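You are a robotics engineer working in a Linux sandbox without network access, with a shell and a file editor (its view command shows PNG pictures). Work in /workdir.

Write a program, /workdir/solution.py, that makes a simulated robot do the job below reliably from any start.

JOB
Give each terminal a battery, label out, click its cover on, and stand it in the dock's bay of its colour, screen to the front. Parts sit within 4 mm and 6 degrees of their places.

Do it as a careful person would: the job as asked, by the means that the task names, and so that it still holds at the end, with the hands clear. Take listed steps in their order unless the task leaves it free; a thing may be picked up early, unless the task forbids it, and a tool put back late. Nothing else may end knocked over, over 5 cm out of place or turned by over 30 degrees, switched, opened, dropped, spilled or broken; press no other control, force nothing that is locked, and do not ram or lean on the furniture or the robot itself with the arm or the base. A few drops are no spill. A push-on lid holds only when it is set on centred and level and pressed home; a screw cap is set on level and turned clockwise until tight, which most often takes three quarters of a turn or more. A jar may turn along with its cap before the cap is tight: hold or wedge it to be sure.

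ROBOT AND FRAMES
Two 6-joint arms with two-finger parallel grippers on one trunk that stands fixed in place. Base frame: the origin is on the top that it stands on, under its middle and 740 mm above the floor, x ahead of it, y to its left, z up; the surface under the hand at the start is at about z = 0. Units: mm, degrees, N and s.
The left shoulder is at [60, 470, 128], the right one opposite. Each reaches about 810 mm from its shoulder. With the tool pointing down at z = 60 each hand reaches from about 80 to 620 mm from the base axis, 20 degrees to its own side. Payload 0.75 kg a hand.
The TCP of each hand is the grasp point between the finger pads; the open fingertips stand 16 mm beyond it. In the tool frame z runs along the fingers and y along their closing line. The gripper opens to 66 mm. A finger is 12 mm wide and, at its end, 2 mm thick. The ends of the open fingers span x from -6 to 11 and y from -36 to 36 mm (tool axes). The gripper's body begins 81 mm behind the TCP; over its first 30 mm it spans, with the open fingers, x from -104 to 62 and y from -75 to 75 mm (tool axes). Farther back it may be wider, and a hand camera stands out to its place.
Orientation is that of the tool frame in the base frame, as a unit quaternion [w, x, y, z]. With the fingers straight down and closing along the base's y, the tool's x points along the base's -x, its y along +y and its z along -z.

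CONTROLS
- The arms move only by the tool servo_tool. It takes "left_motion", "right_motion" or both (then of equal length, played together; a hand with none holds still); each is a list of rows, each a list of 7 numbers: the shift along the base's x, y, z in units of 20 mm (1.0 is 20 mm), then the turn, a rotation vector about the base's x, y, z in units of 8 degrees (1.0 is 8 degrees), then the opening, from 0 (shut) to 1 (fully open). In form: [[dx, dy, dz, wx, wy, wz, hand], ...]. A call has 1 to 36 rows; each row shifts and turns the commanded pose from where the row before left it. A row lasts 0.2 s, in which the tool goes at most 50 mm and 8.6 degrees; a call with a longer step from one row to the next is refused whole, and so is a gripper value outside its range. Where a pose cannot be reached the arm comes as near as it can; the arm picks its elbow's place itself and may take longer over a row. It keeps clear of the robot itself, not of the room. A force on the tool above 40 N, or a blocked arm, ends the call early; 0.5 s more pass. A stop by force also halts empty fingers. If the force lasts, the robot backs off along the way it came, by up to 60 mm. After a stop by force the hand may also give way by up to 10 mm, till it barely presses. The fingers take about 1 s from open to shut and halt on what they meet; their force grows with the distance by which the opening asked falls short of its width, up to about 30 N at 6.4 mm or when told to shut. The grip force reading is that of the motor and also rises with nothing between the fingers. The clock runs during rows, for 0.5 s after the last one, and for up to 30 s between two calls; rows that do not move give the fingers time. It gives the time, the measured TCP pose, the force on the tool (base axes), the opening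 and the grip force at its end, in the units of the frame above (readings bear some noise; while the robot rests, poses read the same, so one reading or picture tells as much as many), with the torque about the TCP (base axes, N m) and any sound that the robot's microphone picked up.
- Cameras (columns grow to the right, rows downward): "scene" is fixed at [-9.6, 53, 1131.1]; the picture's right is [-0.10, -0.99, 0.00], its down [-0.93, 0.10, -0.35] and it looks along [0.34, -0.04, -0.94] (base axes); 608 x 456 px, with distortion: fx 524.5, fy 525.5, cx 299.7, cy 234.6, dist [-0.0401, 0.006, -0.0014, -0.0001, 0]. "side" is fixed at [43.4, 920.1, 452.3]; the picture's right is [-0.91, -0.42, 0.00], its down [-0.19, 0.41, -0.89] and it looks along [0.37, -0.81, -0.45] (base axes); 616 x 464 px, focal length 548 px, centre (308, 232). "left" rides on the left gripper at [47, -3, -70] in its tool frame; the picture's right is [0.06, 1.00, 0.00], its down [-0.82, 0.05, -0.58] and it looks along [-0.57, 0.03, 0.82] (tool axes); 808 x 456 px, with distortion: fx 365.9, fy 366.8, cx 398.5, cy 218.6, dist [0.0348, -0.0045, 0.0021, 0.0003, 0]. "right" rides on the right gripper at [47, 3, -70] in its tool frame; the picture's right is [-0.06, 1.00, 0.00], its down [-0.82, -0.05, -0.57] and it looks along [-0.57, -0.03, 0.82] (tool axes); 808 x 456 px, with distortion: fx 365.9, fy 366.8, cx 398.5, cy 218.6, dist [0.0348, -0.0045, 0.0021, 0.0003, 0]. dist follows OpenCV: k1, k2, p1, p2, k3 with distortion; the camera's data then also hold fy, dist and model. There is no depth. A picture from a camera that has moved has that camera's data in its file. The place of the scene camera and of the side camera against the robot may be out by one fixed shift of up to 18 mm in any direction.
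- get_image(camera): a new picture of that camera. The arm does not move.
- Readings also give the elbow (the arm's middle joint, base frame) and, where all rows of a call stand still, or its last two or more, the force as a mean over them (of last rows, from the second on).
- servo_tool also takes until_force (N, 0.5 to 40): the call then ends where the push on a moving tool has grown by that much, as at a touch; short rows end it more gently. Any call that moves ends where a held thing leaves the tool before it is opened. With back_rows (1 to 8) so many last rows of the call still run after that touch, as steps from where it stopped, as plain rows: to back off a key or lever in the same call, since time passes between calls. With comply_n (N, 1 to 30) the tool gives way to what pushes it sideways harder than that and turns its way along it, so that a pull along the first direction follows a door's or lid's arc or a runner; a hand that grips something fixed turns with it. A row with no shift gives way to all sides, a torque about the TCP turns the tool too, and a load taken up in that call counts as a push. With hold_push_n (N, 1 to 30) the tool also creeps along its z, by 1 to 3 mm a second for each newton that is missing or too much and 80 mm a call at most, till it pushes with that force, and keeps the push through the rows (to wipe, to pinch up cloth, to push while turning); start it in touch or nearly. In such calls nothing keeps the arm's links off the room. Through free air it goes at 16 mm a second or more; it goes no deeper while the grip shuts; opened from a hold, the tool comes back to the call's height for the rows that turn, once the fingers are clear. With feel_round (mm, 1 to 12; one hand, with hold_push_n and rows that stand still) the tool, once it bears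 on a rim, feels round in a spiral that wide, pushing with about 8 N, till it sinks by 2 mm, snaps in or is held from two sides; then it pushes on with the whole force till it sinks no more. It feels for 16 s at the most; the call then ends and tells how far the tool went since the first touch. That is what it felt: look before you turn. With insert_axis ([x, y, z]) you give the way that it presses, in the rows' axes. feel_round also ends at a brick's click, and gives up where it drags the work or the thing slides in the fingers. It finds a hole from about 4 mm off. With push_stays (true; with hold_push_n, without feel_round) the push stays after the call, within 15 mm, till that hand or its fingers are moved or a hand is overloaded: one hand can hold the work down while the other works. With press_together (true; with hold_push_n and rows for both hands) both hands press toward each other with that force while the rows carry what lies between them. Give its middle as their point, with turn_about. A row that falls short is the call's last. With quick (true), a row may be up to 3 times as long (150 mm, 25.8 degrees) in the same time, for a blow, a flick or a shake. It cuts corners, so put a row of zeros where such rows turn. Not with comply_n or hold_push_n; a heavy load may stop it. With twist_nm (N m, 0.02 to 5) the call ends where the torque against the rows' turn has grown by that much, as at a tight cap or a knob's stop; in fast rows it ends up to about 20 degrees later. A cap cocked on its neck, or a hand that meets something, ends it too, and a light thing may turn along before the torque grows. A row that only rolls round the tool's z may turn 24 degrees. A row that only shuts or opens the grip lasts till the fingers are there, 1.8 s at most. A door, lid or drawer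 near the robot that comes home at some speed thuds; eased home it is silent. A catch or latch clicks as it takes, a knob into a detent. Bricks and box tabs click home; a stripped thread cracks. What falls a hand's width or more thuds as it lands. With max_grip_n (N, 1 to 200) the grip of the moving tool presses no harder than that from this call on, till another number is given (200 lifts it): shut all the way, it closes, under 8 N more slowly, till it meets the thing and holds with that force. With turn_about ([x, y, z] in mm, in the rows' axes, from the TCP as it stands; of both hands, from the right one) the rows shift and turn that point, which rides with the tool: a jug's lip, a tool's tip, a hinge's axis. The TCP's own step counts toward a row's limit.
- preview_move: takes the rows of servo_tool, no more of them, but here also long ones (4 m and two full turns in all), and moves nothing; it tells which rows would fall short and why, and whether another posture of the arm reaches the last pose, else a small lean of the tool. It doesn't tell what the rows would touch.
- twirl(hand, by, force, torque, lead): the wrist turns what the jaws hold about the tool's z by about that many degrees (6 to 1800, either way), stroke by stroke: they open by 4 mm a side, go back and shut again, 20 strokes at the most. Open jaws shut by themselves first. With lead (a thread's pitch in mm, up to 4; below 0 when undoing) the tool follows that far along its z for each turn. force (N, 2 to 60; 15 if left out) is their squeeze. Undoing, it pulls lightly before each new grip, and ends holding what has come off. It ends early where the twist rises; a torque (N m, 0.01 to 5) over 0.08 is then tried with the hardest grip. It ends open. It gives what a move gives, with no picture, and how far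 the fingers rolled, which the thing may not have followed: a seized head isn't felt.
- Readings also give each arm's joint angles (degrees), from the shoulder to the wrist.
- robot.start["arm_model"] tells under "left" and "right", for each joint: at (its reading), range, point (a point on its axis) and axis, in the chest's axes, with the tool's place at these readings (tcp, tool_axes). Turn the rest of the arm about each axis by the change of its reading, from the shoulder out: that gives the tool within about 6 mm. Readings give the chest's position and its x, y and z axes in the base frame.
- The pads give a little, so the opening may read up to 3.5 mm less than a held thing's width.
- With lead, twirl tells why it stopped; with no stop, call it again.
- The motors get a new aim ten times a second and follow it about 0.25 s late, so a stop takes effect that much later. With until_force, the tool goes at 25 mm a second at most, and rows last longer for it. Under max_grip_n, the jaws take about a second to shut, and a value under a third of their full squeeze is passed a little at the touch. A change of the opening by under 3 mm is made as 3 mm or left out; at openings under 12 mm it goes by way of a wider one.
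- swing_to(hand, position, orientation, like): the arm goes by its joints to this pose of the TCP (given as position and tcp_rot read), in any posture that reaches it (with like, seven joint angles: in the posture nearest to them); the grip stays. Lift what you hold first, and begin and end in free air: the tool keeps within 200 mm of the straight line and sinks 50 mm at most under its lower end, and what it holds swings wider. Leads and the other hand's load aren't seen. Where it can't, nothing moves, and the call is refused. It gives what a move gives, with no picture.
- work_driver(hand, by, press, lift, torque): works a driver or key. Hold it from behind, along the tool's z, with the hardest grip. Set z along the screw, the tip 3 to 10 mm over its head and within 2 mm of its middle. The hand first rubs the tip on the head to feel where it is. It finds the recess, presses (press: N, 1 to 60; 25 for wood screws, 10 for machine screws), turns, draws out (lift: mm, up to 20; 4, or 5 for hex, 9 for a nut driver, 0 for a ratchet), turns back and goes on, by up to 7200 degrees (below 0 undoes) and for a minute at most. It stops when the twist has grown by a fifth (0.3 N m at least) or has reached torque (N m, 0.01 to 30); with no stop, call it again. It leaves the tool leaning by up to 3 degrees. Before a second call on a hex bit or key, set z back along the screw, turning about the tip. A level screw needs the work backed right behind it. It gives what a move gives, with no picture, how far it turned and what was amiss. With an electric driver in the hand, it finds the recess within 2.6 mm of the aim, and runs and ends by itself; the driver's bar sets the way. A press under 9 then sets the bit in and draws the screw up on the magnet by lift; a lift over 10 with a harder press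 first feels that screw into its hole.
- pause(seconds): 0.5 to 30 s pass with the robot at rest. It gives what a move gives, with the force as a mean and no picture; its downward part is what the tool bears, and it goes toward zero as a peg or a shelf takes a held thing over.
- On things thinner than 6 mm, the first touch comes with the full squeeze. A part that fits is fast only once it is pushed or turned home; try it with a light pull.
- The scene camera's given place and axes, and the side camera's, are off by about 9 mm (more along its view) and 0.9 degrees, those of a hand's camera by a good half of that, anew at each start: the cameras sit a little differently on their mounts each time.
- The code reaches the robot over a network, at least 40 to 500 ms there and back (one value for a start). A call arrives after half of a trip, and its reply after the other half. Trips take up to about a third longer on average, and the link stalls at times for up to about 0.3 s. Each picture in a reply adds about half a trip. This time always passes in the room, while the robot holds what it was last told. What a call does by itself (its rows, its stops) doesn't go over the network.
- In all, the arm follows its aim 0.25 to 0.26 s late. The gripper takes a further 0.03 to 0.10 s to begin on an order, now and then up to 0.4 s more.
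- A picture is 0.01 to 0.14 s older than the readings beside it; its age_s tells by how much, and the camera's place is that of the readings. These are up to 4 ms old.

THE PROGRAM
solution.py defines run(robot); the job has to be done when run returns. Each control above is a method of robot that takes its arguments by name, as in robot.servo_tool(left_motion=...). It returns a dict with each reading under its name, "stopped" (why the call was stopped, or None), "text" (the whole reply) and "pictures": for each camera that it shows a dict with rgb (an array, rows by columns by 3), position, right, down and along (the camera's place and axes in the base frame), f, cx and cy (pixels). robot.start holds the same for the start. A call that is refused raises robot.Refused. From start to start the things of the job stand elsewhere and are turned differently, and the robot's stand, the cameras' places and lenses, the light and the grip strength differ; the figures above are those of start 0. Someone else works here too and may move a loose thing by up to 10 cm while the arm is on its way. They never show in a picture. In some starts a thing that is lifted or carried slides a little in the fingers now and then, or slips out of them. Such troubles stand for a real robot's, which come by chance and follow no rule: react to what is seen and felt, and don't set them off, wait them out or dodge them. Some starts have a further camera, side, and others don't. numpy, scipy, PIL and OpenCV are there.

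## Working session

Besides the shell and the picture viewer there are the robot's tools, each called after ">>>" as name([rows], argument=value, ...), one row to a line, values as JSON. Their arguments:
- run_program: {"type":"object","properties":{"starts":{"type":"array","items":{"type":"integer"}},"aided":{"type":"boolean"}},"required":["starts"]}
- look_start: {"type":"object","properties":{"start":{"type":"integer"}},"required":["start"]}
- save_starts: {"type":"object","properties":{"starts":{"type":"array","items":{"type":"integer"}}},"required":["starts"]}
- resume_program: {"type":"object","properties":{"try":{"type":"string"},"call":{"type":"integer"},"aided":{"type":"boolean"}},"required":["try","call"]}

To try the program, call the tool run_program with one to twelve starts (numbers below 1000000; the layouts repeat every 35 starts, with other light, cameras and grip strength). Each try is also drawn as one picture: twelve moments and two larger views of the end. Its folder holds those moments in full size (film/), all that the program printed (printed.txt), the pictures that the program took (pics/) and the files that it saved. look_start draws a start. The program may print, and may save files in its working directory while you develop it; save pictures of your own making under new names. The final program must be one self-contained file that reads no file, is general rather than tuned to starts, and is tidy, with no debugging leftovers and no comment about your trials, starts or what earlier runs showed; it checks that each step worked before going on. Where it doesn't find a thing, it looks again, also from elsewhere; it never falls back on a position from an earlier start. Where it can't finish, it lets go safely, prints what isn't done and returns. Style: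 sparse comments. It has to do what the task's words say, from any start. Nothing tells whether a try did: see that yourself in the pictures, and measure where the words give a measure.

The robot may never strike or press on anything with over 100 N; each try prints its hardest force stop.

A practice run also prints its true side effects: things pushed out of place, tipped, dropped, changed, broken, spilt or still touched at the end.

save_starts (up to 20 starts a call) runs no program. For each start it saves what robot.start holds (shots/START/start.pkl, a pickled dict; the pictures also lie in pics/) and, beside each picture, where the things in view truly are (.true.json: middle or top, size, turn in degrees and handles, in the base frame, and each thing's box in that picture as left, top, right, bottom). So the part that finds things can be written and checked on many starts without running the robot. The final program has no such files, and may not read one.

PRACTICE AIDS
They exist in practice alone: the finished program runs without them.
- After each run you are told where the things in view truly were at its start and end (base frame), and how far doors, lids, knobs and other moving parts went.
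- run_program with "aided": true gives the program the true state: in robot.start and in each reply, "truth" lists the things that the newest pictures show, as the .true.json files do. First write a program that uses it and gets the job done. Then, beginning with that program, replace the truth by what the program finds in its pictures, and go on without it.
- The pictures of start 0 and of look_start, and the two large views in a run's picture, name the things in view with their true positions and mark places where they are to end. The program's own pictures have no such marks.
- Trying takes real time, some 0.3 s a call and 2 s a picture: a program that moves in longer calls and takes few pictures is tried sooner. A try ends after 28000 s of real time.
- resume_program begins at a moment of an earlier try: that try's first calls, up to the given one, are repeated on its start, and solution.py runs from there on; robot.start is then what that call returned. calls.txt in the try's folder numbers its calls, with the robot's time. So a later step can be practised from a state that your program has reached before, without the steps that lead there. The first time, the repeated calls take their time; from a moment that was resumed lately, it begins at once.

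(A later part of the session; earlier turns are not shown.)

```bash
cd /workdir; cat src/e_arm.py src/f_world.py
```

```text
# ---------------------------------------------------------------- arms

class Setback(Exception):
    """A step did not work out; the job is taken up again from what is then seen."""


# The joints' readings are off by a constant and by a smaller part that drifts with the posture.
OFFSET_SIGMA = np.full(6, 2.0)
DRIFT_SIGMA = np.array([0.06, 0.09, 0.09, 0.09, 0.09, 0.07])
SHOULDER_SIGMA = np.full(3, 4.0)
DRIFT_RANGE = 80
# How far a joint trails its aim because of friction, and how much it scatters.
PLAY = np.array([0.25, 0.7, 0.38, 0.06, 0.05, 0.13])
SCATTER = np.array([0.07, 0.1, 0.17, 0.1, 0.17, 0.1])
MOST_SAG = 3
# In N mm per degree.
STIFFNESS = np.array([750, 4600, 4000, 180, 650, 180])
FULL_GAP = 66
# Sections of a finger: height along the tool, x from and to, thickness.
FINGER = ((16, -2, 9, 3), (5, -6, 11, 7), (-8, -11, 14, 13), (-28, -18, 18, 21), (-50, -28, 28, 45), (-81, -30, 30, 45))


def box_points(low, high, step):
    return np.array(list(product(*(np.linspace(a, b, int((b - a) // step) + 2) for a, b in zip(low, high)))))


GRIPPER_POINTS = np.vstack([box_points(low, high, 30) for low, high in GRIPPER])
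FINGER_POINTS = np.array([(x, y, z) for z, x0, x1, t in FINGER for x in (x0, (x0 + x1) / 2, x1) for y in (0, t)])


def tool_points(gap):
    finger = FINGER_POINTS + gap / 2 * Y
    return np.vstack([GRIPPER_POINTS, finger, finger * [1, -1, 1]])


class Arm:
    """Moves one arm by its true joint angles, as far as they are known."""

    def __init__(self, robot, name, estimates):
        self.robot, self.name, self.side, self.filter = robot, name, SIDES[name], estimates
        self.nominal = shoulder(self.side)
        self.errors = np.zeros(15)
        estimates.add(self, np.r_[OFFSET_SIGMA, DRIFT_SIGMA, SHOULDER_SIGMA])
        self.mount = pose((47.2, -2.9 * self.side, -69.5), (90 - 3.45 * self.side) * Z) @ pose(turn=-35.11 * X)
        self.eye = Frame(estimates, self, (5, 4, 7, 0.4, 0.4, 0.4))
        self.white = None
        self.has_seen_dock = False
        self.held = None
        self.opening = 1.0
        self.bias = np.zeros(3)
        self.read(robot.start)
        self.aim = self.reading.copy()
        self.last_look = self.reading.copy()
        self.trail = np.zeros(6)
        self.sag = np.zeros(6)

    def read(self, reply):
        w, x, y, z = reply[f'{self.name}_tcp_rot']
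        self.reported = reply[f'{self.name}_position']
        T = pose(self.reported + self.bias, Rotation.from_quat([x, y, z, w]).as_rotvec() / RAD)
        self.reading = solve(self.nominal, T)
        self.gap = reply[f'{self.name}_finger_gap']
        self.correct(0)

    def read_camera(self, picture):
        u, _, v = np.linalg.svd(np.c_[picture['right'], picture['down'], picture['along']])
        T = frame(*(u @ v).T, picture['position']) @ inverse(self.mount)
        self.bias += 0.2 * np.clip(T[:3, 3] - self.reported - self.bias, -1, 1)
        self.reading = solve(self.nominal, T)
        keep = np.exp(-norm(self.reading - self.last_look) / DRIFT_RANGE)
        self.filter.loosen(self.states[6:12], DRIFT_SIGMA * np.sqrt(1 - keep**2) + 0.005, keep)
        self.errors[6:12] *= keep
        self.last_look = self.reading
        self.correct(0)

    def correct(self, step):
        self.errors += step
        self.joints = self.reading + self.errors[:6] + self.errors[6:12]
        self.shoulder = self.nominal + self.errors[12:]
        *self.frames, self.T = chain(self.shoulder, self.joints)

    def solve(self, T):
        return solve(self.shoulder, T)

    @property
    def offset(self):
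        return self.joints - self.reading

    def margin(self, joints):
        return min((joints - self.offset - JOINT_LOW).min(), (JOINT_HIGH + self.offset - joints).min())

    def jacobian(self):
        J = np.zeros((6, len(self.filter.P)))
        columns = [adjoint(T)[:, 3:] @ axis for T, (_, axis) in zip(self.frames, LINKS)]
        J[:, self.states] = np.c_[np.transpose(columns * 2), np.eye(6, 3)]
        return J

    @property
    def camera(self):
        return self.eye.T @ self.mount

    def boxes(self):
        boxes = [(self.T, low, high) for low, high in GRIPPER]
        for (z1, *_), (z0, x0, x1, t) in zip(FINGER, FINGER[1:]):
            y = self.gap / 2
            boxes += [(self.T, (x0, y, z0), (x1, y + t, z1)), (self.T, (x0, -y - t, z0), (x1, -y, z1))]
        return boxes + [(self.frames[1], (-35, -50, 0), (70, 50, 330)), (self.frames[2], (0, -40, -30), (320, 40, 30))]

    def servo(self, rows, **options):
        reply = self.robot.servo_tool(**{f'{self.name}_motion': rows}, **options)
        self.read(reply)
        self.reply = reply
        if reply['stopped']:
            self.aim = self.reading.copy()
        return reply['stopped']

    def rows_to(self, aim, speed):
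        """Rows that take the commanded pose to the joints `aim` at up to `speed` mm a row."""
        def steps(count):
            poses = [forward(self.nominal, q) for q in np.linspace(self.aim, aim, count + 1)]
            return np.array([np.r_[b[:3, 3] - a[:3, 3], rotvec(b[:3, :3] @ a[:3, :3].T)]
                             for a, b in zip(poses, poses[1:])])
        probe = steps(1 + int(np.abs(aim - self.aim).max() // 10))
        count = max(len(probe) * max(norm(probe[:, :3], axis=1).max() / speed, norm(probe[:, 3:], axis=1).max() / 7.5),
                    np.abs(aim - self.aim).max() / 9, 1)
        rows = steps(int(np.ceil(count))) / np.repeat([20, 8], 3)
        self.aim = aim
        return [row.tolist() + [self.opening] for row in rows]

    def follow(self, path, speed=36, free=True, **options):
        """Runs through a list of joint angles. A free move also learns how far the arm sags."""
        rows, here, run = [], self.joints, 0
        for joints in path:
            step = joints - here
            self.trail = np.where(np.abs(step) > SCATTER, np.sign(step), self.trail)
            run = np.maximum(run * self.trail, 0) * self.trail + step
            rows += self.rows_to(joints - self.offset + self.sag + PLAY * self.trail, speed)
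            here = joints
        rows.append([0] * 6 + [self.opening])
        for i in range(0, len(rows), 36):
            if stopped := self.servo(rows[i:i + 36], **options):
                return stopped
        lag = self.aim - self.reading - self.sag
        if any('out of reach' in key for key in self.reply) and np.abs(lag).max() > 1.5:
            return 'out of reach'
        if free:
            self.trail = np.where(run * self.trail > 1.5, self.trail, np.clip(lag / PLAY, -1, 1))
            surprise = lag - PLAY * self.trail
            log('    sag', self.name, self.sag, surprise)
            self.sag = np.clip(self.sag + surprise - 0.5 * np.clip(surprise, -SCATTER, SCATTER), -MOST_SAG, MOST_SAG)
        return None

    def line_path(self, goal, start=None):
        start = self.T if start is None else start
        step = twist(inverse(start) @ goal)
        count = 1 + int(max(norm(step[:3]) / 20, norm(step[3:]) / 6))
        return [self.solve(start @ pose(step[:3] * t, step[3:] * t)) for t in np.arange(1, count + 1) / count]

    def line(self, goal, speed=25, **options):
        return self.follow(self.line_path(goal), speed, **options)

    def push(self, rest, force):
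        """Leans from the aim `rest` so that the tool bears with a force without creeping sideways."""
        torques = [T[:3, :3] @ axis @ np.cross((self.T - T)[:3, 3], force) for T, (_, axis) in zip(self.frames, LINKS)]
        return self.servo(self.rows_to(rest + torques / STIFFNESS, 4) + [[0] * 6 + [self.opening]] * 2)

    def wipe(self, goal, force):
        """Goes to a pose while the fingertips bear on what lies just under them, and lifts off."""
        step = self.solve(goal) - self.joints
        rows = [[0] * 6 + [self.opening]] * 5 + self.rows_to(self.aim + step, 6)
        stopped = self.servo(rows, hold_push_n=force) or self.servo([[0, 0, 1, 0, 0, 0, self.opening]] * 3)
        if not stopped:
            self.trail = np.sign(self.joints - self.solve(goal))
            self.aim = self.reading + self.sag + PLAY * self.trail
        return stopped

    def grip(self, gap, **options):
        self.opening = float(np.clip(gap / FULL_GAP, 0, 1))
        return self.servo([[0] * 6 + [self.opening]] * 2, **options)

    def miss(self, goal):
        """From the tool to a goal: the shift in base axes and the angle."""
        return goal[:3, 3] - self.T[:3, 3], norm(rotvec(goal[:3, :3] @ self.T[:3, :3].T))


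# ---------------------------------------------------------------- the world as seen

MODEL_ERROR = np.diag(np.square([0.2, 0.2, 0.25, 0.2, 0.2, 0.12]))
ON_TABLE = np.array([150, 150, 0.2, 0.15, 0.15, 60])
NUDGE = np.array([4, 4, 0, 0, 0, 3])
GOOD_FIT = 0.6
GATE = 45


class World:
    def __init__(self, robot):
        self.robot, self.filter = robot, Filter()
        self.left, self.right = self.arms = [Arm(robot, name, self.filter) for name in SIDES]
        self.dock = Thing(self.filter, 'dock', dock_shape())
        self.bays = {}
        self.terminals = [Thing(self.filter, 'terminal', terminal_shape(colour, 0), colour) for colour in COLOURS]
        self.things = [self.dock] + self.terminals + [
            Thing(self.filter, kind, shape) for kind, shape in (('battery', BATTERY), ('cover', COVER)) for _ in COLOURS]

    def other(self, arm):
        return self.right if arm is self.left else self.left

    def boxes(self, arm, without=()):
        """All that stands in the way of an arm or of its camera."""
        boxes = self.other(arm).boxes() + FIXTURES
        if self.dock.known:
            boxes.append((self.dock.T @ BACKDROP[0], *BACKDROP[1:]))
        return boxes + [box for t in self.things if t.known and t not in without for box in t.boxes()]

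    def occluders(self, arm, thing):
        to_camera = inverse(arm.camera)
        return Boxes([(to_camera @ T, low, high) for T, low, high in self.boxes(arm, [thing])])

    def picture(self, arm):
        picture = self.robot.get_image(camera=arm.name)['pictures'][arm.name]
        arm.read_camera(picture)
        if arm.white is None:
            arm.white = table_colour(picture['rgb'])
        return View(picture, arm.white)

    def fit_fingers(self, view, arm):
        """Finds how the camera sits on the gripper."""
        shape, expected = finger_shape(arm.gap), inverse(arm.camera) @ arm.T
        _, points, out = shape.seen_from(inverse(expected)[:3, 3])
        shifts = box_points((-17, -14, -25), (17, 14, 25), 2.3)
        dark = np.clip(feature_map(view.rgb, 'dark'), 0, 1)
        inside, outside = (view.sample(dark, view.project(apply(expected, shifts[:, None] + points + k * out)))
                           for k in (-1.2, 1.2))
        H = np.zeros((6, len(self.filter.P)))
        H[:, arm.eye.states] = -adjoint(arm.eye.local)
        prior = self.filter.spread(H) + MODEL_ERROR
        fit = view.fit(shape, expected, prior, start=expected @ pose(shifts[(inside - outside).mean(1).argmax()]), reach=8)
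        if fit and fit.quality > 0.7 and fit.shift @ np.linalg.solve(prior, fit.shift) < GATE:
            self.filter.update(H, prior, fit)

    def look(self, arm, survey=False):
        """Takes a picture and brings all that it shows up to date."""
        view = self.picture(arm)
        if survey and arm.gap > 60:
            self.fit_fingers(view, arm)
        view.mask_fingers(inverse(arm.camera) @ arm.T, arm.gap)
        for thing in self.things:
            thing.seen = None
            if thing.parent:
                thing.seen = self.track_held(view, arm, thing)
            elif thing.known:
                thing.seen = self.track_loose(view, arm, thing)
            if thing.seen is False and not thing.parent:
                thing.seen = self.search(view, arm, thing, (thing.T[:2, 3] - 190, thing.T[:2, 3] + 190))
            elif survey and not thing.known and (arm.has_seen_dock or thing.kind in ('dock', 'terminal')):
                thing.seen = self.search(view, arm, thing, TABLE) or None
            arm.has_seen_dock |= bool(self.dock.seen)
        return view

    def track(self, view, arm, thing, start=None):
        """True if the thing shows where expected, False if it does not, None if it is out of sight."""
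        ray = arm.camera[:3, 3] - thing.T[:3, 3]
        if start is None and norm(ray) > 620:
            return None
        H = adjoint(inverse(thing.T)) @ (thing.jacobian() - arm.eye.jacobian())
        prior = self.filter.spread(H) + MODEL_ERROR
        if start is None and not thing.parent and np.sqrt(prior[0, 0] + prior[1, 1]) > 15:
            return None if thing.kind in ('battery', 'cover') else False
        fit = view.fit(thing.shape, inverse(arm.camera) @ thing.T, prior, self.occluders(arm, thing),
                       start, None if start is None else 4)
        if fit is None:
            return None
        if fit.quality < GOOD_FIT or fit.shift @ np.linalg.solve(prior, fit.shift) > GATE:
            return False if thing.parent or norm(ray) < 450 and angle(ray, Z) < 58 else None
        self.filter.update(H, prior, fit)
        return True

    def track_loose(self, view, arm, thing):
        """Follows a thing that may have been nudged."""
        seen = self.track(view, arm, thing)
        if seen is False and thing is not self.dock:
            before = self.filter.P.copy()
            thing.doubt(NUDGE)
            if self.track(view, arm, thing):
                return True
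            self.filter.P = before
        return seen

    def track_held(self, view, arm, thing):
        """Follows a thing that may have slid between the pads."""
        along_pads = thing.local[1, :3]**2
        slide = np.r_[1 - along_pads, 1.5 * along_pads] + 0.1
        for sigma in (0.4, 2.5, 7):
            thing.doubt(sigma * slide)
            seen = self.track(view, arm, thing)
            if seen is not False:
                return seen
        self.filter.loosen(thing.states, 2.5 * slide, keep=0)
        return False

    def try_pose(self, view, arm, thing, T):
        """How well the thing fits near the table pose T, and its fitted pose in the camera's frame."""
        H = adjoint(inverse(T)) @ arm.eye.jacobian()
        prior = self.filter.spread(H) + np.diag(ON_TABLE**2) + MODEL_ERROR
        expected = inverse(arm.camera) @ T
        reach = int(np.clip(7 * view.focal[0] / norm(expected[:3, 3]), 7, 28))
        fit = view.fit(thing.shape, expected, prior, self.occluders(arm, thing), reach=reach)
        if not fit or fit.visible < (0.9 if thing.kind == 'battery' else 0.6):
            return 0, None
        if fit.shift[2:5] @ np.linalg.solve(prior[2:5, 2:5], fit.shift[2:5]) > 20:
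            return 0, None
        return fit.quality, expected @ pose(fit.shift[:3], fit.shift[3:])

    def search(self, view, arm, thing, area):
        """Looks for a thing anywhere in an area of the table."""
        alike = [t for t in self.things if t.known and t is not thing and t.kind == thing.kind and not t.colour]
        taken = Boxes(self.boxes(arm, [thing]))
        found = []
        for options in view.detect(thing.shape.blob, arm.camera, area, self.occluders(arm, thing)):
            marked = apply(options[0], [(x, y, thing.shape.blob.high / 2) for x, y, _, _ in thing.shape.blob.rects])
            if taken.distance(marked).min() < 4:
                continue
            fits = sorted(((*self.try_pose(view, arm, thing, T), T) for T in options), key=lambda fit: -fit[0])
            distinct = all(norm((t.T - fits[0][2])[:2, 3]) > 36 for t in alike)
            if distinct and fits[0][0] > max([0.72] + [fit[0] + 0.12 for fit in fits[1:]]):
                found.append(fits[0])
        if not found:
            return False
        _, M, T = max(found, key=lambda fit: fit[0])
        if thing is self.dock and not self.read_bays(view, M):
            return False
        if thing.known and self.track(view, arm, thing, M):
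            return True
        thing.assume(T, ON_TABLE)
        thing.known = bool(self.track(view, arm, thing, M))
        return thing.known

    def read_bays(self, view, M):
        bays = {}
        for y in BAYS:
            pixels = view.project(apply(M, box_points((-36, y - 20, BAY_FLOOR), (-26, y + 20, BAY_FLOOR), 5)))[None]
            rgb = view.sample(view.rgb, pixels)
            share, colour = max((feature_map(rgb, colour).mean(), colour) for colour in COLOURS)
            if share > 0.3:
                bays[colour] = y
        if len(bays) == len(BAYS):
            self.bays = bays
        return len(bays) >= 3 and bays.items() <= self.bays.items()
```

```bash
cd /workdir; cat src/g_plan.py
```

```text
# ---------------------------------------------------------------- planning

HOME = (20, 260, 250)
HOVER = 55
DRAG_GAP = 18
# The height of the fingertips over a thing's underside, and how far from its middle it is taken.
GRASP_POINT = {'terminal': (0, -8, 4), 'battery': (0, 0, 10), 'cover': (0, 0, 4)}
WORK_SPOT = np.array([230, -10])
STORE_SPOT = np.array([200, 230])
# The grip that stands a terminal in the dock: near its top end, from the screen side, the camera uppermost.
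DOCKING_GRASP = pose((0, 50, 10.5), 25 * X) @ frame(Y, -X, Z)
# The robot keeps a hand this far from its own arm's foot: heights and radii.
KEEP_OUT = ((0, 40, 95, 135), (100, 111, 111, 93))
FOREARM = np.outer(np.linspace(0, 340, 7), X)

# A grasp: the arm, the tool's pose in the thing's frame and the opening on the way in.
Grasp = namedtuple('Grasp', 'arm local gap')


def top_grasp(point, yaw, tilt=0):
    """A tool pose with the fingertips at a point and the pads closing across the y axis turned by yaw."""
    lift = 5 * abs(np.sin(tilt * RAD)) * Z
    return pose(point + lift, (90 + yaw) * Z) @ pose(turn=tilt * Y) @ DOWN @ pose((-3, 0, -16))


class Planner(World):
    def home(self, arm):
        return over_table(arm.side, *HOME)

    def in_bay(self, terminal, height=0):
        return self.dock.T @ frame(Y, Z, X, (-10.5, self.bays[terminal.colour], BAY_FLOOR + 68 + height))

    def load_points(self, thing, local):
        return apply(local, np.vstack([box_points(low, high, 25) for low, high in thing.shape.solids]))

    def clearance(self, arm, joints, boxes, points, floor=0):
        """The least distance from an arm and its load to the boxes and to the table."""
        frames = chain(arm.shoulder, joints)
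        placed = apply(frames[-1], points)
        room = min(boxes.distance(placed).min(), placed[:, 2].min() + floor,
                   boxes.distance(apply(frames[2], FOREARM)).min() - 40)
        if norm(frames[-1][:2, 3] - arm.shoulder[:2]) > 280:
            return room
        read = apply(forward(arm.nominal * Z, joints - arm.offset), points[np.abs(points[:, 0]) < 48])
        return min(room, (norm(read[:, :2], axis=1) - np.interp(read[:, 2], *KEEP_OUT)).min())

    def room(self, arm, poses, boxes, points):
        """The least clearance at these tool poses near the table; below 0 if one is out of reach."""
        joints = [arm.solve(T) for T in poses]
        if min(map(arm.margin, joints)) < 0:
            return -1
        return min(self.clearance(arm, q, boxes, points, floor=12) for q in joints)

    def fixed_boxes(self, arm, without=()):
        """The obstacles of an arm once the other one is out of the way."""
        return self.boxes(arm, without)[len(arm.boxes()):]

    def route(self, arm, goal, margin=25):
        """Joint waypoints to a tool pose that keep clear of everything."""
        boxes = Boxes(self.boxes(arm, [arm.held]))
        points = tool_points(arm.gap)
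        if arm.held:
            points = np.vstack([points, self.load_points(arm.held, arm.held.local)])
        start, end = arm.joints, arm.solve(goal)
        if arm.margin(end) < -2:
            raise Setback(f'the {arm.name} arm cannot reach its goal')
        ends = [self.clearance(arm, q, boxes, points) for q in (start, end)]

        def shortfall(route):
            steps = [np.linspace(a, b, int(np.abs(b - a).max() / 4) + 2) for a, b in zip([start] + route, route)]
            worst = 0
            for q in np.vstack(steps):
                wanted = min(margin, *(0.8 * room - 1 + 0.7 * np.abs(q - at).max() for room, at in zip(ends, (start, end))))
                worst = max(worst, wanted - self.clearance(arm, q, boxes, points))
                if worst >= best[0]:
                    break
            return worst

        def over(T, height):
            joints = arm.solve(raised(T, max(height - T[2, 3], 0)))
            return np.clip(joints, JOINT_LOW + arm.offset + [0, 0, 12, 0, 0, 0], JOINT_HIGH + arm.offset)

        routes = [[]] + [[over(arm.T, z), over(goal, z)] for z in (120, 170, 230, 290, 360)]
        for via in product((20, 45, 70), (260, 200), (250, 340)):
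            middle = arm.solve(over_table(arm.side, *via))
            middle[5] = (start[5] + end[5]) / 2
            routes += [[middle], [over(arm.T, via[2]), middle, over(goal, via[2])]]
        best = np.inf, None
        for route in routes:
            best = min(best, (shortfall(route + [end]), route + [end]), key=lambda option: option[0])
            if best[0] <= 0:
                break
        if best[0] > 0.7 * margin:
            raise Setback(f'no free way for the {arm.name} arm')
        return best[1]

    def viewpoints(self, point):
        """Tool poses that show a point of the table from above, the nearer arm first."""
        views = []
        for arm in sorted(self.arms, key=lambda arm: norm(point - arm.shoulder)):
            boxes = Boxes(self.fixed_boxes(arm, [arm.held]))
            x, y, _ = point - arm.shoulder
            for roll in (0, 70):
                for distance, pitch in product((300, 380), (0, 15, -15, 30)):
                    T = pose(point, (np.arctan2(y, x) / RAD + arm.side * roll) * Z) @ pose(turn=-pitch * Y) @ DOWN
                    T = T @ pose(distance * np.array([0.33, 0, -0.94]) - arm.mount[:3, 3])
                    if arm.solve(T)[2] > 40 and self.room(arm, [T], boxes, tool_points(FULL_GAP)) > 30:
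                        views.append((arm, T))
                        break
        return views

    def grasps(self, thing, arms, T=None, then=lambda grasp: [], extra=()):
        """Ways to take a thing at the pose T, the handiest first; `then` gives its later tool poses."""
        T = thing.T if T is None else T
        for wanted, spare, tilts in ((7, 16, (0,)), (5, 10, (0, 12, -12, 24, -24)), (1.5, 7, (0, 12, -12, 24, -24, 34, -34))):
            for arm in arms:
                boxes = Boxes(self.fixed_boxes(arm, [thing]) + list(extra))
                for tilt in tilts:
                    for yaw in (180, 0):
                        grasp = Grasp(arm, top_grasp(GRASP_POINT[thing.kind], yaw, tilt), min(thing.shape.width + spare, FULL_GAP))
                        poses = [T @ grasp.local] + then(grasp)
                        poses += [raised(P, HOVER) for P in poses]
                        if self.room(arm, poses, boxes, tool_points(grasp.gap)) > wanted:
                            yield grasp

    def grasp(self, thing, arms, **options):
        return next(self.grasps(thing, arms, **options), None)

    def drag(self, thing):
        """A fingertip hold on the top of a thing and a pose to slide it to at which it can be taken."""
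        boxes = Boxes(self.fixed_boxes(self.left, [thing]))
        outline = self.load_points(thing, thing.T)
        tight = min(boxes.distance(outline).min() - 1, 6)
        low, high = thing.shape.solids[-1]
        touch = (0, -38 if thing.shape.solids == [TERMINAL_BOX] else (low[1] + high[1]) / 2, high[2])
        for distance, heading in product((50, 75, 100, 130), range(0, 360, 20)):
            shift = pose(turn=heading * Z)[:3, 0] * distance
            T = pose(shift) @ thing.T
            if (not np.all(np.abs(T[:2, 3] - np.mean(TABLE, 0)) < np.ptp(TABLE, 0) / 2 - 90)
                    or min(boxes.distance(outline + k * shift).min() for k in np.linspace(0.1, 1.1, 9)) < tight
                    or not self.grasp(thing, self.arms, T=pose(0.7 * shift) @ thing.T) or not self.grasp(thing, self.arms, T=T)):
                continue
            for wanted, arm, tilt, yaw in product((10, 2), self.arms, (0, -15, 15, -30, 30), range(0, 360, 30)):
                local = top_grasp(touch, yaw, tilt)
                poses = [raised(P @ local, height) for P in (thing.T, T) for height in (0, HOVER)]
                if self.room(arm, poses, Boxes(self.fixed_boxes(arm, [thing])), tool_points(DRAG_GAP)) > wanted:
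                    return Grasp(arm, local, DRAG_GAP), T
        raise Setback(f'the {thing.name} is out of reach')

    def workable(self, terminal, T, spare=0):
        """Whether both hands can work straight down on a terminal that lies at T."""
        tools = [T @ top_grasp(point, 180) for point in (GRASP_POINT['terminal'], (0, 12, 22))]
        for arm, tool in product(self.arms, tools):
            joints = arm.solve(raised(tool, HOVER))
            if joints[2] < 42 + spare or arm.margin(joints) < 4 + spare:
                return False
        without = [terminal] + [arm.held for arm in self.arms]
        return all(self.room(arm, tools, Boxes(self.fixed_boxes(arm, without)), tool_points(FULL_GAP)) > 4 + spare
                   for arm in self.arms)

    def free_places(self, thing, near):
        """Table poses with room round the thing, the nearest to a point first."""
        boxes = Boxes(self.fixed_boxes(self.left, [t for t in self.things if t is thing or t.parent]))
        points = self.load_points(thing, pose())
        spots = sorted(product(range(110, 420, 20), range(-330, 340, 20)), key=lambda spot: norm(spot - near))
        for (x, y), yaw in product(spots, (90, -90, 60, -120, 120, -60, 30, -150, 150, -30, 0, 180)):
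            T = pose((x, y, 0), yaw * Z)
            if boxes.distance(apply(T, points)).min() > 22:
                yield T

    def handover_pose(self, terminal, giver, receiver):
        """Where one hand holds a terminal for the other to take it by the docking grasp."""
        side = receiver.side
        docking = receiver.solve(self.in_bay(terminal, 60) @ DOCKING_GRASP)
        options = []
        for x, y, z, yaw, roll in product((160, 210, 260), (-50, 0, 50), (170, 210, 250, 300), (15, 30, 45, 60), (0, 30, 60)):
            T = pose((x, y, z), side * yaw * Z) @ frame(X, Z, -Y) @ pose(turn=(90 - 90 * side) * Y) @ pose(turn=side * roll * Z)
            give = giver.solve(T @ inverse(terminal.local))
            take = [receiver.solve(T @ DOCKING_GRASP @ pose(-back * Z)) for back in (0, 80)]
            if min(giver.margin(give), *map(receiver.margin, take)) > 5 and all(q[4] > 25 and q[2] > 40 for q in take + [give]):
                cost = np.abs(take[0] - docking)[3:].max() + 0.3 * np.abs(give - giver.joints)[3:].max() + 0.3 * z
                options.append((cost, T))
        boxes = Boxes(self.fixed_boxes(giver, [terminal]))
        points = tool_points(FULL_GAP)
        for _, T in sorted(options, key=lambda option: option[0]):
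            tools = (giver, T @ inverse(terminal.local)), (receiver, T @ DOCKING_GRASP)
            if all(self.clearance(arm, arm.solve(tool @ pose(-back * Z)), boxes, points) > 25
                   for arm, tool in tools for back in (0, 80)):
                return T
        raise Setback('no place to hand the terminal over')
```

```bash
cd /workdir; cat src/h_job.py; cat src/dbg.py
```

```text
# ---------------------------------------------------------------- skills

class Skills(Planner):
    def check(self, arm, stopped):
        if stopped:
            raise Setback(f'the {arm.name} arm was stopped')

    def travel(self, arm, goal):
        self.check(arm, arm.follow(self.route(arm, goal)))

    def slide(self, arm, goal, **options):
        self.check(arm, arm.line(goal, **options))

    def park(self, arm):
        if norm(arm.miss(self.home(arm))[0]) > 30:
            self.travel(arm, self.home(arm))

    def confirm(self, arm, *things):
        self.look(arm)
        for thing in things:
            if not thing.seen:
                thing.known = bool(thing.parent) or thing is self.dock
                raise Setback(f'the {thing.name} is not where it was')

    def align(self, arm, goal, things, across, along, axis=Z):
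        """Goes to the tool pose goal() until a picture agrees, across and along an axis."""
        for attempt in range(10):
            shift, turn = arm.miss(goal())
            if norm(np.cross(shift, axis)) > 20 or turn > 15:
                raise Setback(f'the {things[0].name} has moved')
            self.slide(arm, goal(), speed=15)
            self.confirm(arm, *things)
            shift, turn = arm.miss(goal())
            log('  align', shift, '%.1f' % turn)
            if max(norm(np.cross(shift, axis)) / across, abs(shift @ axis) / along, turn / 1.2) < 1 + 0.1 * attempt:
                return
        raise Setback(f'the {arm.name} arm does not settle')

    def clasp(self, arm, thing):
        """Shuts the fingers on a thing, which centres it between them."""
        self.check(arm, arm.grip(0))
        log('clasp', thing.name, arm.gap)
        if not -4.5 < arm.gap - thing.shape.width < 2:
            raise Setback(f'the grip on the {thing.name} failed')
        local = inverse(arm.T) @ thing.T
        local[:3, :3] = pose(turn=np.cross(local[:3, 0], Y) * np.sign(local[1, 0]) / RAD)[:3, :3] @ local[:3, :3]
        local[1, 3] = 0
        thing.assume(arm.T @ local, (0.4, 1, 1, 1, 0.5, 0.5), arm)
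        arm.held = thing

    def release(self, arm, T, sigma):
        thing, arm.held = arm.held, None
        thing.assume(T, sigma)
        self.check(arm, arm.grip(thing.shape.width + 9))

    def pick(self, thing, grasp):
        arm = grasp.arm
        log('pick', thing.name, arm.name, twist(thing.T), twist(grasp.local))
        self.park(self.other(arm))
        arm.opening = grasp.gap / FULL_GAP
        self.travel(arm, raised(thing.T @ grasp.local, HOVER))
        self.confirm(arm, thing)
        clear = thing.shape.high[2] - GRASP_POINT[thing.kind][2] + 6
        self.align(arm, lambda: raised(thing.T @ grasp.local, clear), [thing], 2.5, 4)
        self.align(arm, lambda: thing.T @ grasp.local, [thing], 1.8, 1.3)
        self.clasp(arm, thing)
        self.slide(arm, raised(arm.T, 35))
        self.confirm(arm, thing)
        log('held', twist(thing.local @ grasp.local))

    def put_down(self, arm, T):
        thing = arm.held
        log('put', thing.name, twist(T))
        self.park(self.other(arm))
        self.travel(arm, raised(T, 30) @ inverse(thing.local))
        self.look(arm)
        self.slide(arm, raised(T, 6) @ inverse(thing.local), speed=12)
        self.look(arm)
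        self.slide(arm, raised(T, -0.5) @ inverse(thing.local), speed=4, free=False)
        self.release(arm, flattened(thing.T), (3, 3, 0.3, 0.2, 0.2, 3))
        self.slide(arm, raised(arm.T, HOVER))
        self.confirm(arm, thing)

    def slide_clear(self, thing):
        """Slides a thing under the fingertips to where it can be taken."""
        (arm, local, gap), T = self.drag(thing)
        log('drag', thing.name, arm.name, twist(thing.T), twist(T), twist(local))
        self.park(self.other(arm))
        arm.opening = gap / FULL_GAP
        self.travel(arm, raised(thing.T @ local, HOVER))
        self.confirm(arm, thing)
        self.align(arm, lambda: raised(thing.T @ local, 5), [thing], 3, 2)
        thing.assume(T, ON_TABLE)
        thing.known = False
        self.check(arm, arm.wipe(raised(T @ local, 5), 5))
        arm.opening = 1.0

    def lower_onto(self, arm, terminal, seat, clear, depth):
        """Sets the held part down over its seat, as far as `depth`, trying again if it catches."""
        part = arm.held

        def over(height):
            return raised(terminal.T @ seat, height) @ inverse(part.local)

        self.travel(arm, over(clear + 30))
        self.slide(arm, over(clear + 9), speed=15)
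        self.look(arm)
        for _ in range(4):
            self.align(arm, lambda: over(clear), [terminal, part], 0.8, 2)
            self.slide(arm, over(depth), speed=4, free=False)
            terminal.doubt(0.3 * NUDGE)
            self.confirm(arm, terminal, part)
            offset = twist(inverse(terminal.T @ seat) @ part.T)
            log('  lowered', offset, arm.reply[f'{arm.name}_contact_force'])
            if offset[2] < depth + 3 and norm(offset[:2]) < 2.2:
                return
            self.slide(arm, raised(arm.T, clear + 4 - offset[2]), speed=8)
        raise Setback(f'the {part.name} does not go on the {terminal.name}')

    def leave_on(self, arm, terminal, seat):
        """Lets go of the held part, sees that it sits in its place and makes it part of the terminal."""
        part = arm.held
        self.release(arm, terminal.T @ seat, (2, 2, 2, 3, 3, 3))
        self.slide(arm, raised(arm.T, 20))
        terminal.doubt(NUDGE)
        self.confirm(arm, terminal, part)
        offset = twist(inverse(terminal.T @ seat) @ part.T)
        log('seated', part.name, offset)
        if norm(offset[:3]) > 3 or norm(offset[3:]) > 4.5:
            raise Setback(f'the {part.name} does not sit in its place')
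        self.things.remove(part)
        terminal.stage += 1
        terminal.shape = terminal_shape(terminal.colour, terminal.stage)
        self.slide(arm, raised(arm.T, 20))

    def seat_battery(self, arm, terminal):
        tips = apply(inverse(arm.held.local), (3, 0, 16))[2]
        self.lower_onto(arm, terminal, BATTERY_SEAT, 15, np.clip(15.5 - tips, 2, 7))
        self.leave_on(arm, terminal, BATTERY_SEAT)

    def click_cover(self, arm, terminal):
        seat = COVER_SEAT @ pose(turn=180 * Z * (arm.held.local[0, 1] < 0))
        self.lower_onto(arm, terminal, seat, 9, 0.5)
        rest = arm.aim
        for force in (14, 20, 26, 32):
            self.check(arm, arm.push(rest, -force * Z))
            log('press', force, arm.reply[f'{arm.name}_contact_force'], arm.T[:3, 3])
            if arm.reply.get('heard'):
                break
        else:
            raise Setback('the cover did not click')
        self.check(arm, arm.push(rest, 0 * Z))
        self.leave_on(arm, terminal, seat)

    def hand_over(self, giver, receiver):
        terminal = giver.held
        T = self.handover_pose(terminal, giver, receiver)
        log('handover', twist(T))
        self.travel(giver, T @ inverse(terminal.local))
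        receiver.opening = 1.0

        def behind(distance):
            return terminal.T @ DOCKING_GRASP @ pose(-distance * Z)

        self.travel(receiver, behind(80))
        self.confirm(receiver, terminal)
        axis = receiver.T[:3, 2]
        self.align(receiver, lambda: behind(40), [terminal], 2.5, 4, axis)
        self.align(receiver, lambda: behind(0), [terminal], 1.8, 2, axis)
        self.clasp(receiver, terminal)
        giver.held = None
        self.check(giver, giver.grip(FULL_GAP))
        self.slide(giver, giver.T @ pose(-70 * Z))
        self.confirm(receiver, terminal)
        log('held', twist(terminal.local @ DOCKING_GRASP))

    def stand_in_bay(self, arm):
        terminal = arm.held

        def over(height):
            return self.in_bay(terminal, height) @ inverse(terminal.local)

        def offset():
            return twist(inverse(self.in_bay(terminal)) @ terminal.T)

        self.park(self.other(arm))
        self.travel(arm, over(62))
        self.confirm(arm, self.dock, terminal)
        self.align(arm, lambda: over(47), [self.dock, terminal], 4, 5)
        for _ in range(4):
            self.align(arm, lambda: over(36), [self.dock, terminal], 1.2, 3)
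            for height in (20, -1):
                self.slide(arm, over(height), speed=5, free=False)
                self.confirm(arm, self.dock, terminal)
                log('bay', height, offset(), arm.reply[f'{arm.name}_contact_force'])
                if offset()[1] > height + 5:
                    break
            else:
                break
            self.slide(arm, raised(arm.T, 40 - offset()[1]), speed=8)
        else:
            raise Setback(f'the {terminal.name} does not go into its bay')
        self.release(arm, self.in_bay(terminal), (1, 2, 1, 1.5, 1.5, 1.5))
        self.slide(arm, arm.T @ pose(-70 * Z))
        self.confirm(arm, self.dock, terminal)
        log('docked', offset())
        terminal.stage = 3


# ---------------------------------------------------------------- the job

# Views of the table, as arguments of over_table.
DOCK_VIEWS = ((48, 310, 290, -8, 0), (62, 300, 290, -5, -30), (35, 300, 310, -5, 35), (50, 260, 330, 10, 0))
TABLE_VIEWS = ((45, 220, 280, -20, 0), (60, 280, 280, -20, -45), (60, 280, 280, -20, -90), (30, 280, 280, -20, 0),
               (15, 340, 280, -20, 45), (75, 220, 280, 0, -45), (0, 220, 280, 15, 90))
PATIENCE = 6


class Job(Skills):
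    def lost(self):
        return [thing for thing in self.things if not thing.known]

    def view_from(self, arm, T):
        self.travel(arm, T)
        self.look(arm, survey=True)

    def survey(self):
        for arm in self.arms:
            self.park(arm)
        for arm in self.arms:
            for view in DOCK_VIEWS:
                self.view_from(arm, over_table(arm.side, *view))
                if arm.has_seen_dock:
                    break
            self.park(arm)
        for i, view in enumerate(TABLE_VIEWS):
            if i < 4 or self.lost():
                for arm in self.arms:
                    self.view_from(arm, over_table(arm.side, *view))

    def find_lost(self):
        """Looks where each lost thing was last, and then over the whole table."""
        for thing in self.lost():
            for arm, T in self.viewpoints(thing.T[:3, 3] * [1, 1, 0]):
                if not thing.known:
                    self.park(self.other(arm))
                    self.view_from(arm, T)
        if self.lost():
            self.survey()

    def relocate(self, thing, near, suits):
        if not self.grasp(thing, self.arms):
            self.slide_clear(thing)
            return self.find_lost()
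        for T in self.free_places(thing, near):
            if suits(T):
                grasp = self.grasp(thing, self.arms, then=lambda grasp: [T @ grasp.local])
                if grasp:
                    self.pick(thing, grasp)
                    return self.put_down(grasp.arm, T)
        raise Setback(f'no place for the {thing.name}')

    def fit_part(self, terminal):
        kind, seat, fit = (('battery', BATTERY_SEAT, self.seat_battery), ('cover', COVER_SEAT, self.click_cover))[terminal.stage]
        parts = sorted((t for t in self.things if t.kind == kind and t.known), key=lambda t: norm((t.T - self.dock.T)[:2, 3]))
        if not parts:
            raise Setback(f'no {kind} is to be seen')

        def grasp_for(part, T):
            return self.grasp(part, self.arms[::-1], T=T, then=lambda grasp: [raised(terminal.T @ seat, 5) @ grasp.local])

        for part in parts:
            if grasp := grasp_for(part, part.T):
                self.pick(part, grasp)
                return fit(grasp.arm, terminal)
        self.relocate(parts[0], STORE_SPOT * [1, -1], lambda T: grasp_for(parts[0], T))

    def deliver(self, terminal):
        docked = [(self.in_bay(terminal), *solid) for solid in terminal.shape.solids]
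        for thing in self.things:
            if thing.known and thing not in (self.dock, terminal) and thing.stage < 3:
                if self.grasp(thing, self.arms) and not self.grasp(thing, self.arms, extra=docked):
                    return self.relocate(thing, STORE_SPOT * np.sign([1, thing.T[1, 3]]),
                                         lambda T: self.grasp(thing, self.arms, T=T, extra=docked))
        receiver = self.left if self.bays[terminal.colour] > 0 else self.right
        giver = self.other(receiver)
        self.pick(terminal, Grasp(giver, top_grasp(GRASP_POINT['terminal'], 180), FULL_GAP))
        self.hand_over(giver, receiver)
        self.stand_in_bay(receiver)

    def advance(self, terminal):
        if not terminal.known:
            raise Setback(f'the {terminal.name} is not to be seen')
        if not self.workable(terminal, terminal.T):
            self.relocate(terminal, WORK_SPOT, lambda T: self.workable(terminal, T, spare=5))
        elif terminal.stage < 2:
            self.fit_part(terminal)
        else:
            self.deliver(terminal)

    def recover(self):
        """Frees the hands, finds what has gone astray and puts down what is still held."""
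        for arm in self.arms:
            if arm.held and arm.gap < arm.held.shape.width - 4.5:
                arm.held.assume(flattened(arm.held.T), ON_TABLE)
                arm.held.known, arm.held = False, None
            if not arm.held:
                arm.grip(FULL_GAP if arm.gap < 5 else arm.gap + 8)
            if arm.T[2, 3] < 80:
                arm.line(raised(arm.T, 85 - arm.T[2, 3]))
        self.find_lost()
        for arm in self.arms:
            if arm.held:
                points = tool_points(FULL_GAP)
                boxes = Boxes(self.fixed_boxes(arm, [arm.held]))
                for T in self.free_places(arm.held, arm.T[:2, 3]):
                    tool = T @ inverse(arm.held.local)
                    if self.room(arm, [tool, raised(tool, HOVER)], boxes, points) > 7:
                        self.put_down(arm, T)
                        break
                else:
                    raise Setback(f'no place to put the {arm.held.name} down')

    def work(self):
        self.survey()
        setbacks, upset = dict.fromkeys(self.terminals, 0), False
        while waiting := [t for t in self.terminals if t.stage < 3 and setbacks[t] < PATIENCE]:
            terminal = min(waiting, key=lambda t: (-t.stage, norm(t.T[:2, 3] - WORK_SPOT)))
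            try:
                if upset:
                    self.recover()
                upset = False
                self.advance(terminal)
            except Setback as setback:
                print(setback)
                setbacks[terminal] += 1
                upset = True
        for arm in self.arms:
            self.park(arm)
        print([t.stage for t in self.terminals])


def run(robot):
    Job(robot).work()


# ================================================================ dev harness
import pickle, sys, time, traceback
sys.path.insert(0, '/workdir/dev')
from draw import overlay
np.set_printoptions(precision=1, suppress=True, linewidth=200)
_C = type('C', (), dict(inverse=staticmethod(inverse)))
LOG = open('log.txt', 'w')


def log(*a):
    print(Tap.n, *a, file=LOG, flush=True)


class Tap:
    n = 0

    def __init__(s, robot):
        s.robot, s.start, s.Refused, s.record = robot, robot.start, robot.Refused, open('calls.pkl', 'wb')
        pickle.dump(s.start, s.record)
        s.truth = s.start.get('truth')

    def __getattr__(s, name):
        def call(**k):
            r = getattr(s.robot, name)(**k)
            Tap.n += 1
            s.truth = r.get('truth', s.truth)
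            pickle.dump((name, k, r), s.record)
            s.record.flush()
            odd = {a: b for a, b in r.items() if not a.startswith(('left', 'right', 'chest', 'time_s', 'pictures', 'truth', 'text', 'stop', 'taken')) and b != 'snap'}
            if r.get('stopped') or odd:
                log('REPLY', r.get('stopped'), odd)
            return r
        return call


def snapshot(w):
    r = w.robot
    w.robot = w.left.robot = w.right.robot = None
    import io
    b = io.BytesIO()
    pickle.dump({'P': w.filter.P.astype(np.float32), 'bays': w.bays,
                 'arms': [{k: v for k, v in vars(a).items() if k not in ('filter', 'eye', 'held', 'reply', 'frames')} | {'eye': a.eye.local, 'held': w.things.index(a.held) if a.held else None} for a in w.arms],
                 'things': [{k: v for k, v in vars(t).items() if k not in ('filter', 'shape', 'parent')} | {'parent': t.parent and t.parent.name} for t in w.things]}, b)
    w.robot = w.left.robot = w.right.robot = r
    open(f'{Tap.n + 1:04d}.state', 'wb').write(b.getvalue())


def resumed(robot, run, n):
    from st import restore
    j = Job(robot)
    restore(type('C', (), dict(terminal_shape=staticmethod(terminal_shape))), j, f'/workdir/runs/{run}/{n:04d}.state')
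    return j


_look = World.look


def look(self, arm, *a, **k):
    snapshot(self)
    t0 = time.process_time()
    view = _look(self, arm, *a, **k)
    log('look', arm.name[0], ''.join({True: '+', False: 'x', None: '.'}[t.seen] if t.known else '_' for t in self.things), '%.1fs' % (time.process_time() - t0))
    cv2.imwrite(f'{Tap.n:04d}.jpg', overlay(_C, self, arm, view), [cv2.IMWRITE_JPEG_QUALITY, 85])
    return view


World.look = look
_init = Setback.__init__
LIMIT = 6


def _count(s, m):
    global LIMIT
    log('SETBACK', m)
    _init(s, m)
    LIMIT -= 1
    if LIMIT < 0:
        raise RuntimeError('too many: ' + m)


Setback.__init__ = _count
_run = run


def run(robot):
    t0 = time.time()
    try:
        (main if 'main' in globals() else _run)(Tap(robot))
    except Exception:
        log(traceback.format_exc()); print(traceback.format_exc().strip().split('\n')[-1])
    print('calls', Tap.n, 'wall %.0f cpu %.0f' % (time.time() - t0, time.process_time()))
```

```bash
cd /workdir; ls dev tmp | head -100; cat dev/rp.py dev/dry.py dev/sb.sh dev/ed.py; ls runs | tail -40
```

```text
dev:
__pycache__
ba0.py
ba1.py
c0.py
draw.py
dry.py
ed.py
f0.py
fing.py
fr.py
plot.py
r0.py
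rp.py
sb.sh
st.py
t_model.py
t_off.py
v0.py
x0.py
x1.py

tmp:
007_start0.pkl
007_start0b.pkl
007_start0bb.pkl
007_start1.pkl
007_start1b.pkl
007_start1bb.pkl
007_start7.pkl
007_start7b.pkl
007_start7bb.pkl
a.png
b.png
e.py
foot.py
m.png
m0.png
m1.png
m2.png
mont.py
o_0_00.jpg
o_0_01.jpg
o_0_02.jpg
o_0_03.jpg
o_0_04.jpg
o_0_05.jpg
o_0_06.jpg
o_0_07.jpg
o_0_08.jpg
o_0_09.jpg
o_0_10.jpg
o_0_11.jpg
o_0_12.jpg
o_0_13.jpg
o_0_14.jpg
o_0_15.jpg
o_0_16.jpg
o_0_17.jpg
o_0_18.jpg
o_0_19.jpg
o_0_20.jpg
o_0_21.jpg
o_0_22.jpg
o_0_23.jpg
o_0_24.jpg
o_0_25.jpg
o_0_26.jpg
o_0_27.jpg
o_0_28.jpg
o_0_29.jpg
o_0_30.jpg
o_0_31.jpg
o_0_32.jpg
o_0_33.jpg
o_0_34.jpg
o_0_35.jpg
o_0_36.jpg
o_0_37.jpg
o_0_38.jpg
o_0_39.jpg
o_0_40.jpg
o_0_41.jpg
o_0_42.jpg
o_0_43.jpg
o_0_44.jpg
o_0_45.jpg
o_0_46.jpg
o_0_47.jpg
o_0_48.jpg
o_0_49.jpg
o_0_50.jpg
o_0_51.jpg
o_0_52.jpg
o_0_53.jpg
o_0_54.jpg
o_0_55.jpg
o_0_56.jpg
o_0_57.jpg
o_0_58.jpg
import sys,pickle,time,os;sys.path[:0]=['/workdir/src','/workdir/dev']
import core as C,numpy as np,cv2
from draw import overlay
np.set_printoptions(precision=1,suppress=True,linewidth=200)
class Fake:
    def get_image(s,camera): return s.next
def calls(run):
    f=open(f'/workdir/runs/{run}/calls.pkl','rb');out=[('start',{},pickle.load(f))]
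    while True:
        try: out.append(pickle.load(f))
        except EOFError: return out
from st import restore
def at(run,n,L=None):
    """world just before picture call n, the arm"""
    L=L or calls(run);r=Fake();r.start=L[0][2];w=C.Job(r);restore(C,w,f'/workdir/runs/{run}/{n:04d}.state');r.next=L[n][2]
    return w,getattr(w,L[n][1]['camera'])
def survey(run,each=None):
    L=calls(run);r=Fake();r.start=L[0][2];w=C.Job(r)
    for n,(name,k,rep) in enumerate(L):
        if name=='servo_tool':
            for a in w.arms: a.read(rep)
        elif name=='get_image':
            r.next=rep;w.n=n;arm=getattr(w,k['camera']);v=w.look(arm,survey=True)
            if each: each(w,arm,v,n)
    return w
def marks(w): return ''.join({True:'+',False:'x',None:'.'}[t.seen] if t.known else '_' for t in w.things)
def fitshow(w,arm,view,t,T=None,scale=2,reach=6):
    """edges of thing t at pose T: green hit, red no contrast, yellow off; blue = found"""
    M=C.inverse(arm.camera)@(t.T if T is None else T)
    i,pts,px,nm,al=view.edge_points(t.shape,M,w.occluders(arm,t));off,con=view.find_edges(t.shape.feature[i],px,nm,al,reach)
    im=cv2.resize(np.clip(view.rgb*1.3,0,255).astype(np.uint8)[...,::-1],None,fx=scale,fy=scale)
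    for p,n,o,c in zip(px,nm,off,con):
        P=lambda q:tuple(((q+.5)*scale).astype(int))
        cv2.circle(im,P(p),2,(0,0,255) if c<.25 else (0,255,255) if abs(o)>2 else (0,255,0),-1)
        if c>=.25 and abs(o)>2: cv2.circle(im,P(p+o*n),1,(255,80,0),-1)
    return im
"""dry run of the planner from a world state: no pictures, perfect arms"""
from rp import *
from core import *
import core
class Dry:
    def __init__(s,start): s.start=start;s.rows=0
def dry(w,verbose=False):
    core.log=(lambda *a:print('   ',*a) if a[0] in('pick','put','handover','drag') else None) if verbose else lambda *a:None
    st=dict(rows=0,minroom=99,picks=0)
    def follow(arm,path,speed=36,free=True,**k):
        for q in path:
            if arm.margin(q)<-2: print('   LIMIT',arm.name,q)
        arm.reading=arm.reading+path[-1]-arm.joints;arm.correct(0)
    def grip(arm,gap,**k):
        arm.gap=gap;arm.opening=gap/66
        if gap==0: st['picks']+=1;arm.gap=min((t for t in w.things if t is not w.dock),key=lambda t:t.shape.body.distance(apply(inverse(t.T)@arm.T,[(3,0,14)]))[0]).shape.width
    def look(arm,survey=False):
        arm.gap=arm.gap if arm.held else arm.opening*66
        for t in w.things: t.seen=True
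    for a in w.arms:
        a.follow=follow.__get__(a);a.grip=grip.__get__(a);a.push=a.wipe=lambda *a:None;a.reply={'heard':'snap','left_contact_force':0,'right_contact_force':0}
    w.look=look;w.find_lost=lambda:[setattr(t,'known',True) for t in w.things];w.survey=lambda:None
    t=time.process_time();w.work();print('picks',st['picks'],'cpu %.0f'%(time.process_time()-t))
def surveyed(run):
    L=calls(run);lg=open(f'/workdir/runs/{run}/log.txt').read().split('\n')
    n=[int(l.split()[0]) for l in lg if ' look ' in l];p=[int(l.split()[0]) for l in lg if ' pick ' in l]
    n=max(k for k in n if not p or k<=p[0]);w,arm=at(run,n,L);w.look(arm,True);return w
if __name__=='__main__':
    for run in sys.argv[1:]:
        if run=='-v': continue
        w=survey(run) if run<'011' else surveyed(run);print(run,marks(w),twist(w.dock.T)[[0,1,5]]);dry(w,'-v' in sys.argv)
#!/bin/bash
# sb.sh RUN [before] [after]
for r in $(ls -d /workdir/runs/$1*); do echo "== $r"; grep -v -e "REPLY None {'heard': 'snap'" -e "REPLY None {'stops" $r/log.txt | grep -B${2:-4} -A${3:-1} SETBACK | cut -c1-${W:-190}; done
def sub(f,a,b):
    f='/workdir/src/'+f;s=open(f).read();assert s.count(a)==1,(f,a,s.count(a));open(f,'w').write(s.replace(a,b))
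def between(f,a,b,new):
    """replace from marker a up to (not including) marker b"""
    f='/workdir/src/'+f;s=open(f).read();assert s.count(a)==1,(f,a,s.count(a));i=s.index(a);j=s.index(b,i+1) if b else len(s);open(f,'w').write(s[:i]+new+s[j:])
011_start7
012_start0
012_start1
013_start0
014_start0
014_start1
014_start7
015_start0
015_start1
016_start0
017_start0
017_start1
018_start0
018_start1
018_start7
019_start0
019_start7
020_start13
020_start16
020_start22
020_start25
020_start29
020_start3
021_start22
022_start22
022_start29
022_start36
022_start37
022_start39
022_start40
022_start41
022_start43
022_start45
022_start51
022_start55
022_start69
023_start41
023_start43
024_start37
024_start43
```

```bash
cd /workdir; cat tmp/raw.py; grep look runs/024_start37/log.txt | tail -25 | cut -c1-60 | tr '\n' ';'; ./py tmp/raw.py tmp/m.png 3 0.6 024_start37 $(grep look runs/024_start37/log.txt | tail -12 | cut -d' ' -f1 | tr '\n' ' ')
```

```text
from rp import *
out,cols,sc=sys.argv[1],int(sys.argv[2]),float(sys.argv[3]);ims=[];cache={}
for a in sys.argv[4:]:
    if 'start' in a: run=a;L=calls(run);continue
    im=list(L[int(a)][2]['pictures'].values())[0]['rgb'][...,::-1].copy();im=cv2.resize(im,None,fx=sc,fy=sc);cv2.putText(im,a,(4,16),0,.6,(0,255,255));ims.append(im)
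while len(ims)%cols: ims.append(ims[0]*0)
cv2.imwrite(out,np.vstack([np.hstack(ims[i:i+cols]) for i in range(0,len(ims),cols)]))
166 look l ++.+..__.._.. 0.1s;169 look l ++.+..__.._.. 0.1s;175 look l ++._+.__.._.. 0.1s;177 look l .+._+.__.._.. 0.1s;179 look l .+._..__.._.. 0.1s;181 look l .+._..__.._.. 0.1s;184 look l .+._..__.._.. 0.1s;190 look l +_._..__++_+. 0.1s;193 look r +_._..__++_.. 0.1s;195 look r +_._+.__++_.. 0.1s;198 look l +_._..__++_++ 0.1s;201 look r +_._..__++_.. 0.1s;203 look r +_._..__++_.. 0.1s;205 look r +_._..__.+_+. 0.1s;208 look l +_._..__++_++ 0.1s;210 look l +_._..__++_++ 0.1s;213 look r +_._..__++_.. 0.1s;216 look l +_._.+__++_++ 0.1s;218 look l ._._.+__++_.. 0.1s;221 look r +_._..__++_x. 0.2s;224 look l +_._.+__++_x+ 0.2s;226 look l ._._..__++_.+ 0.1s;228 look l +_._..__.+_+. 0.1s;231 look r +_._..__.+_.. 0.1s;233 look r +_+_..__.+_.. 0.1s;
```

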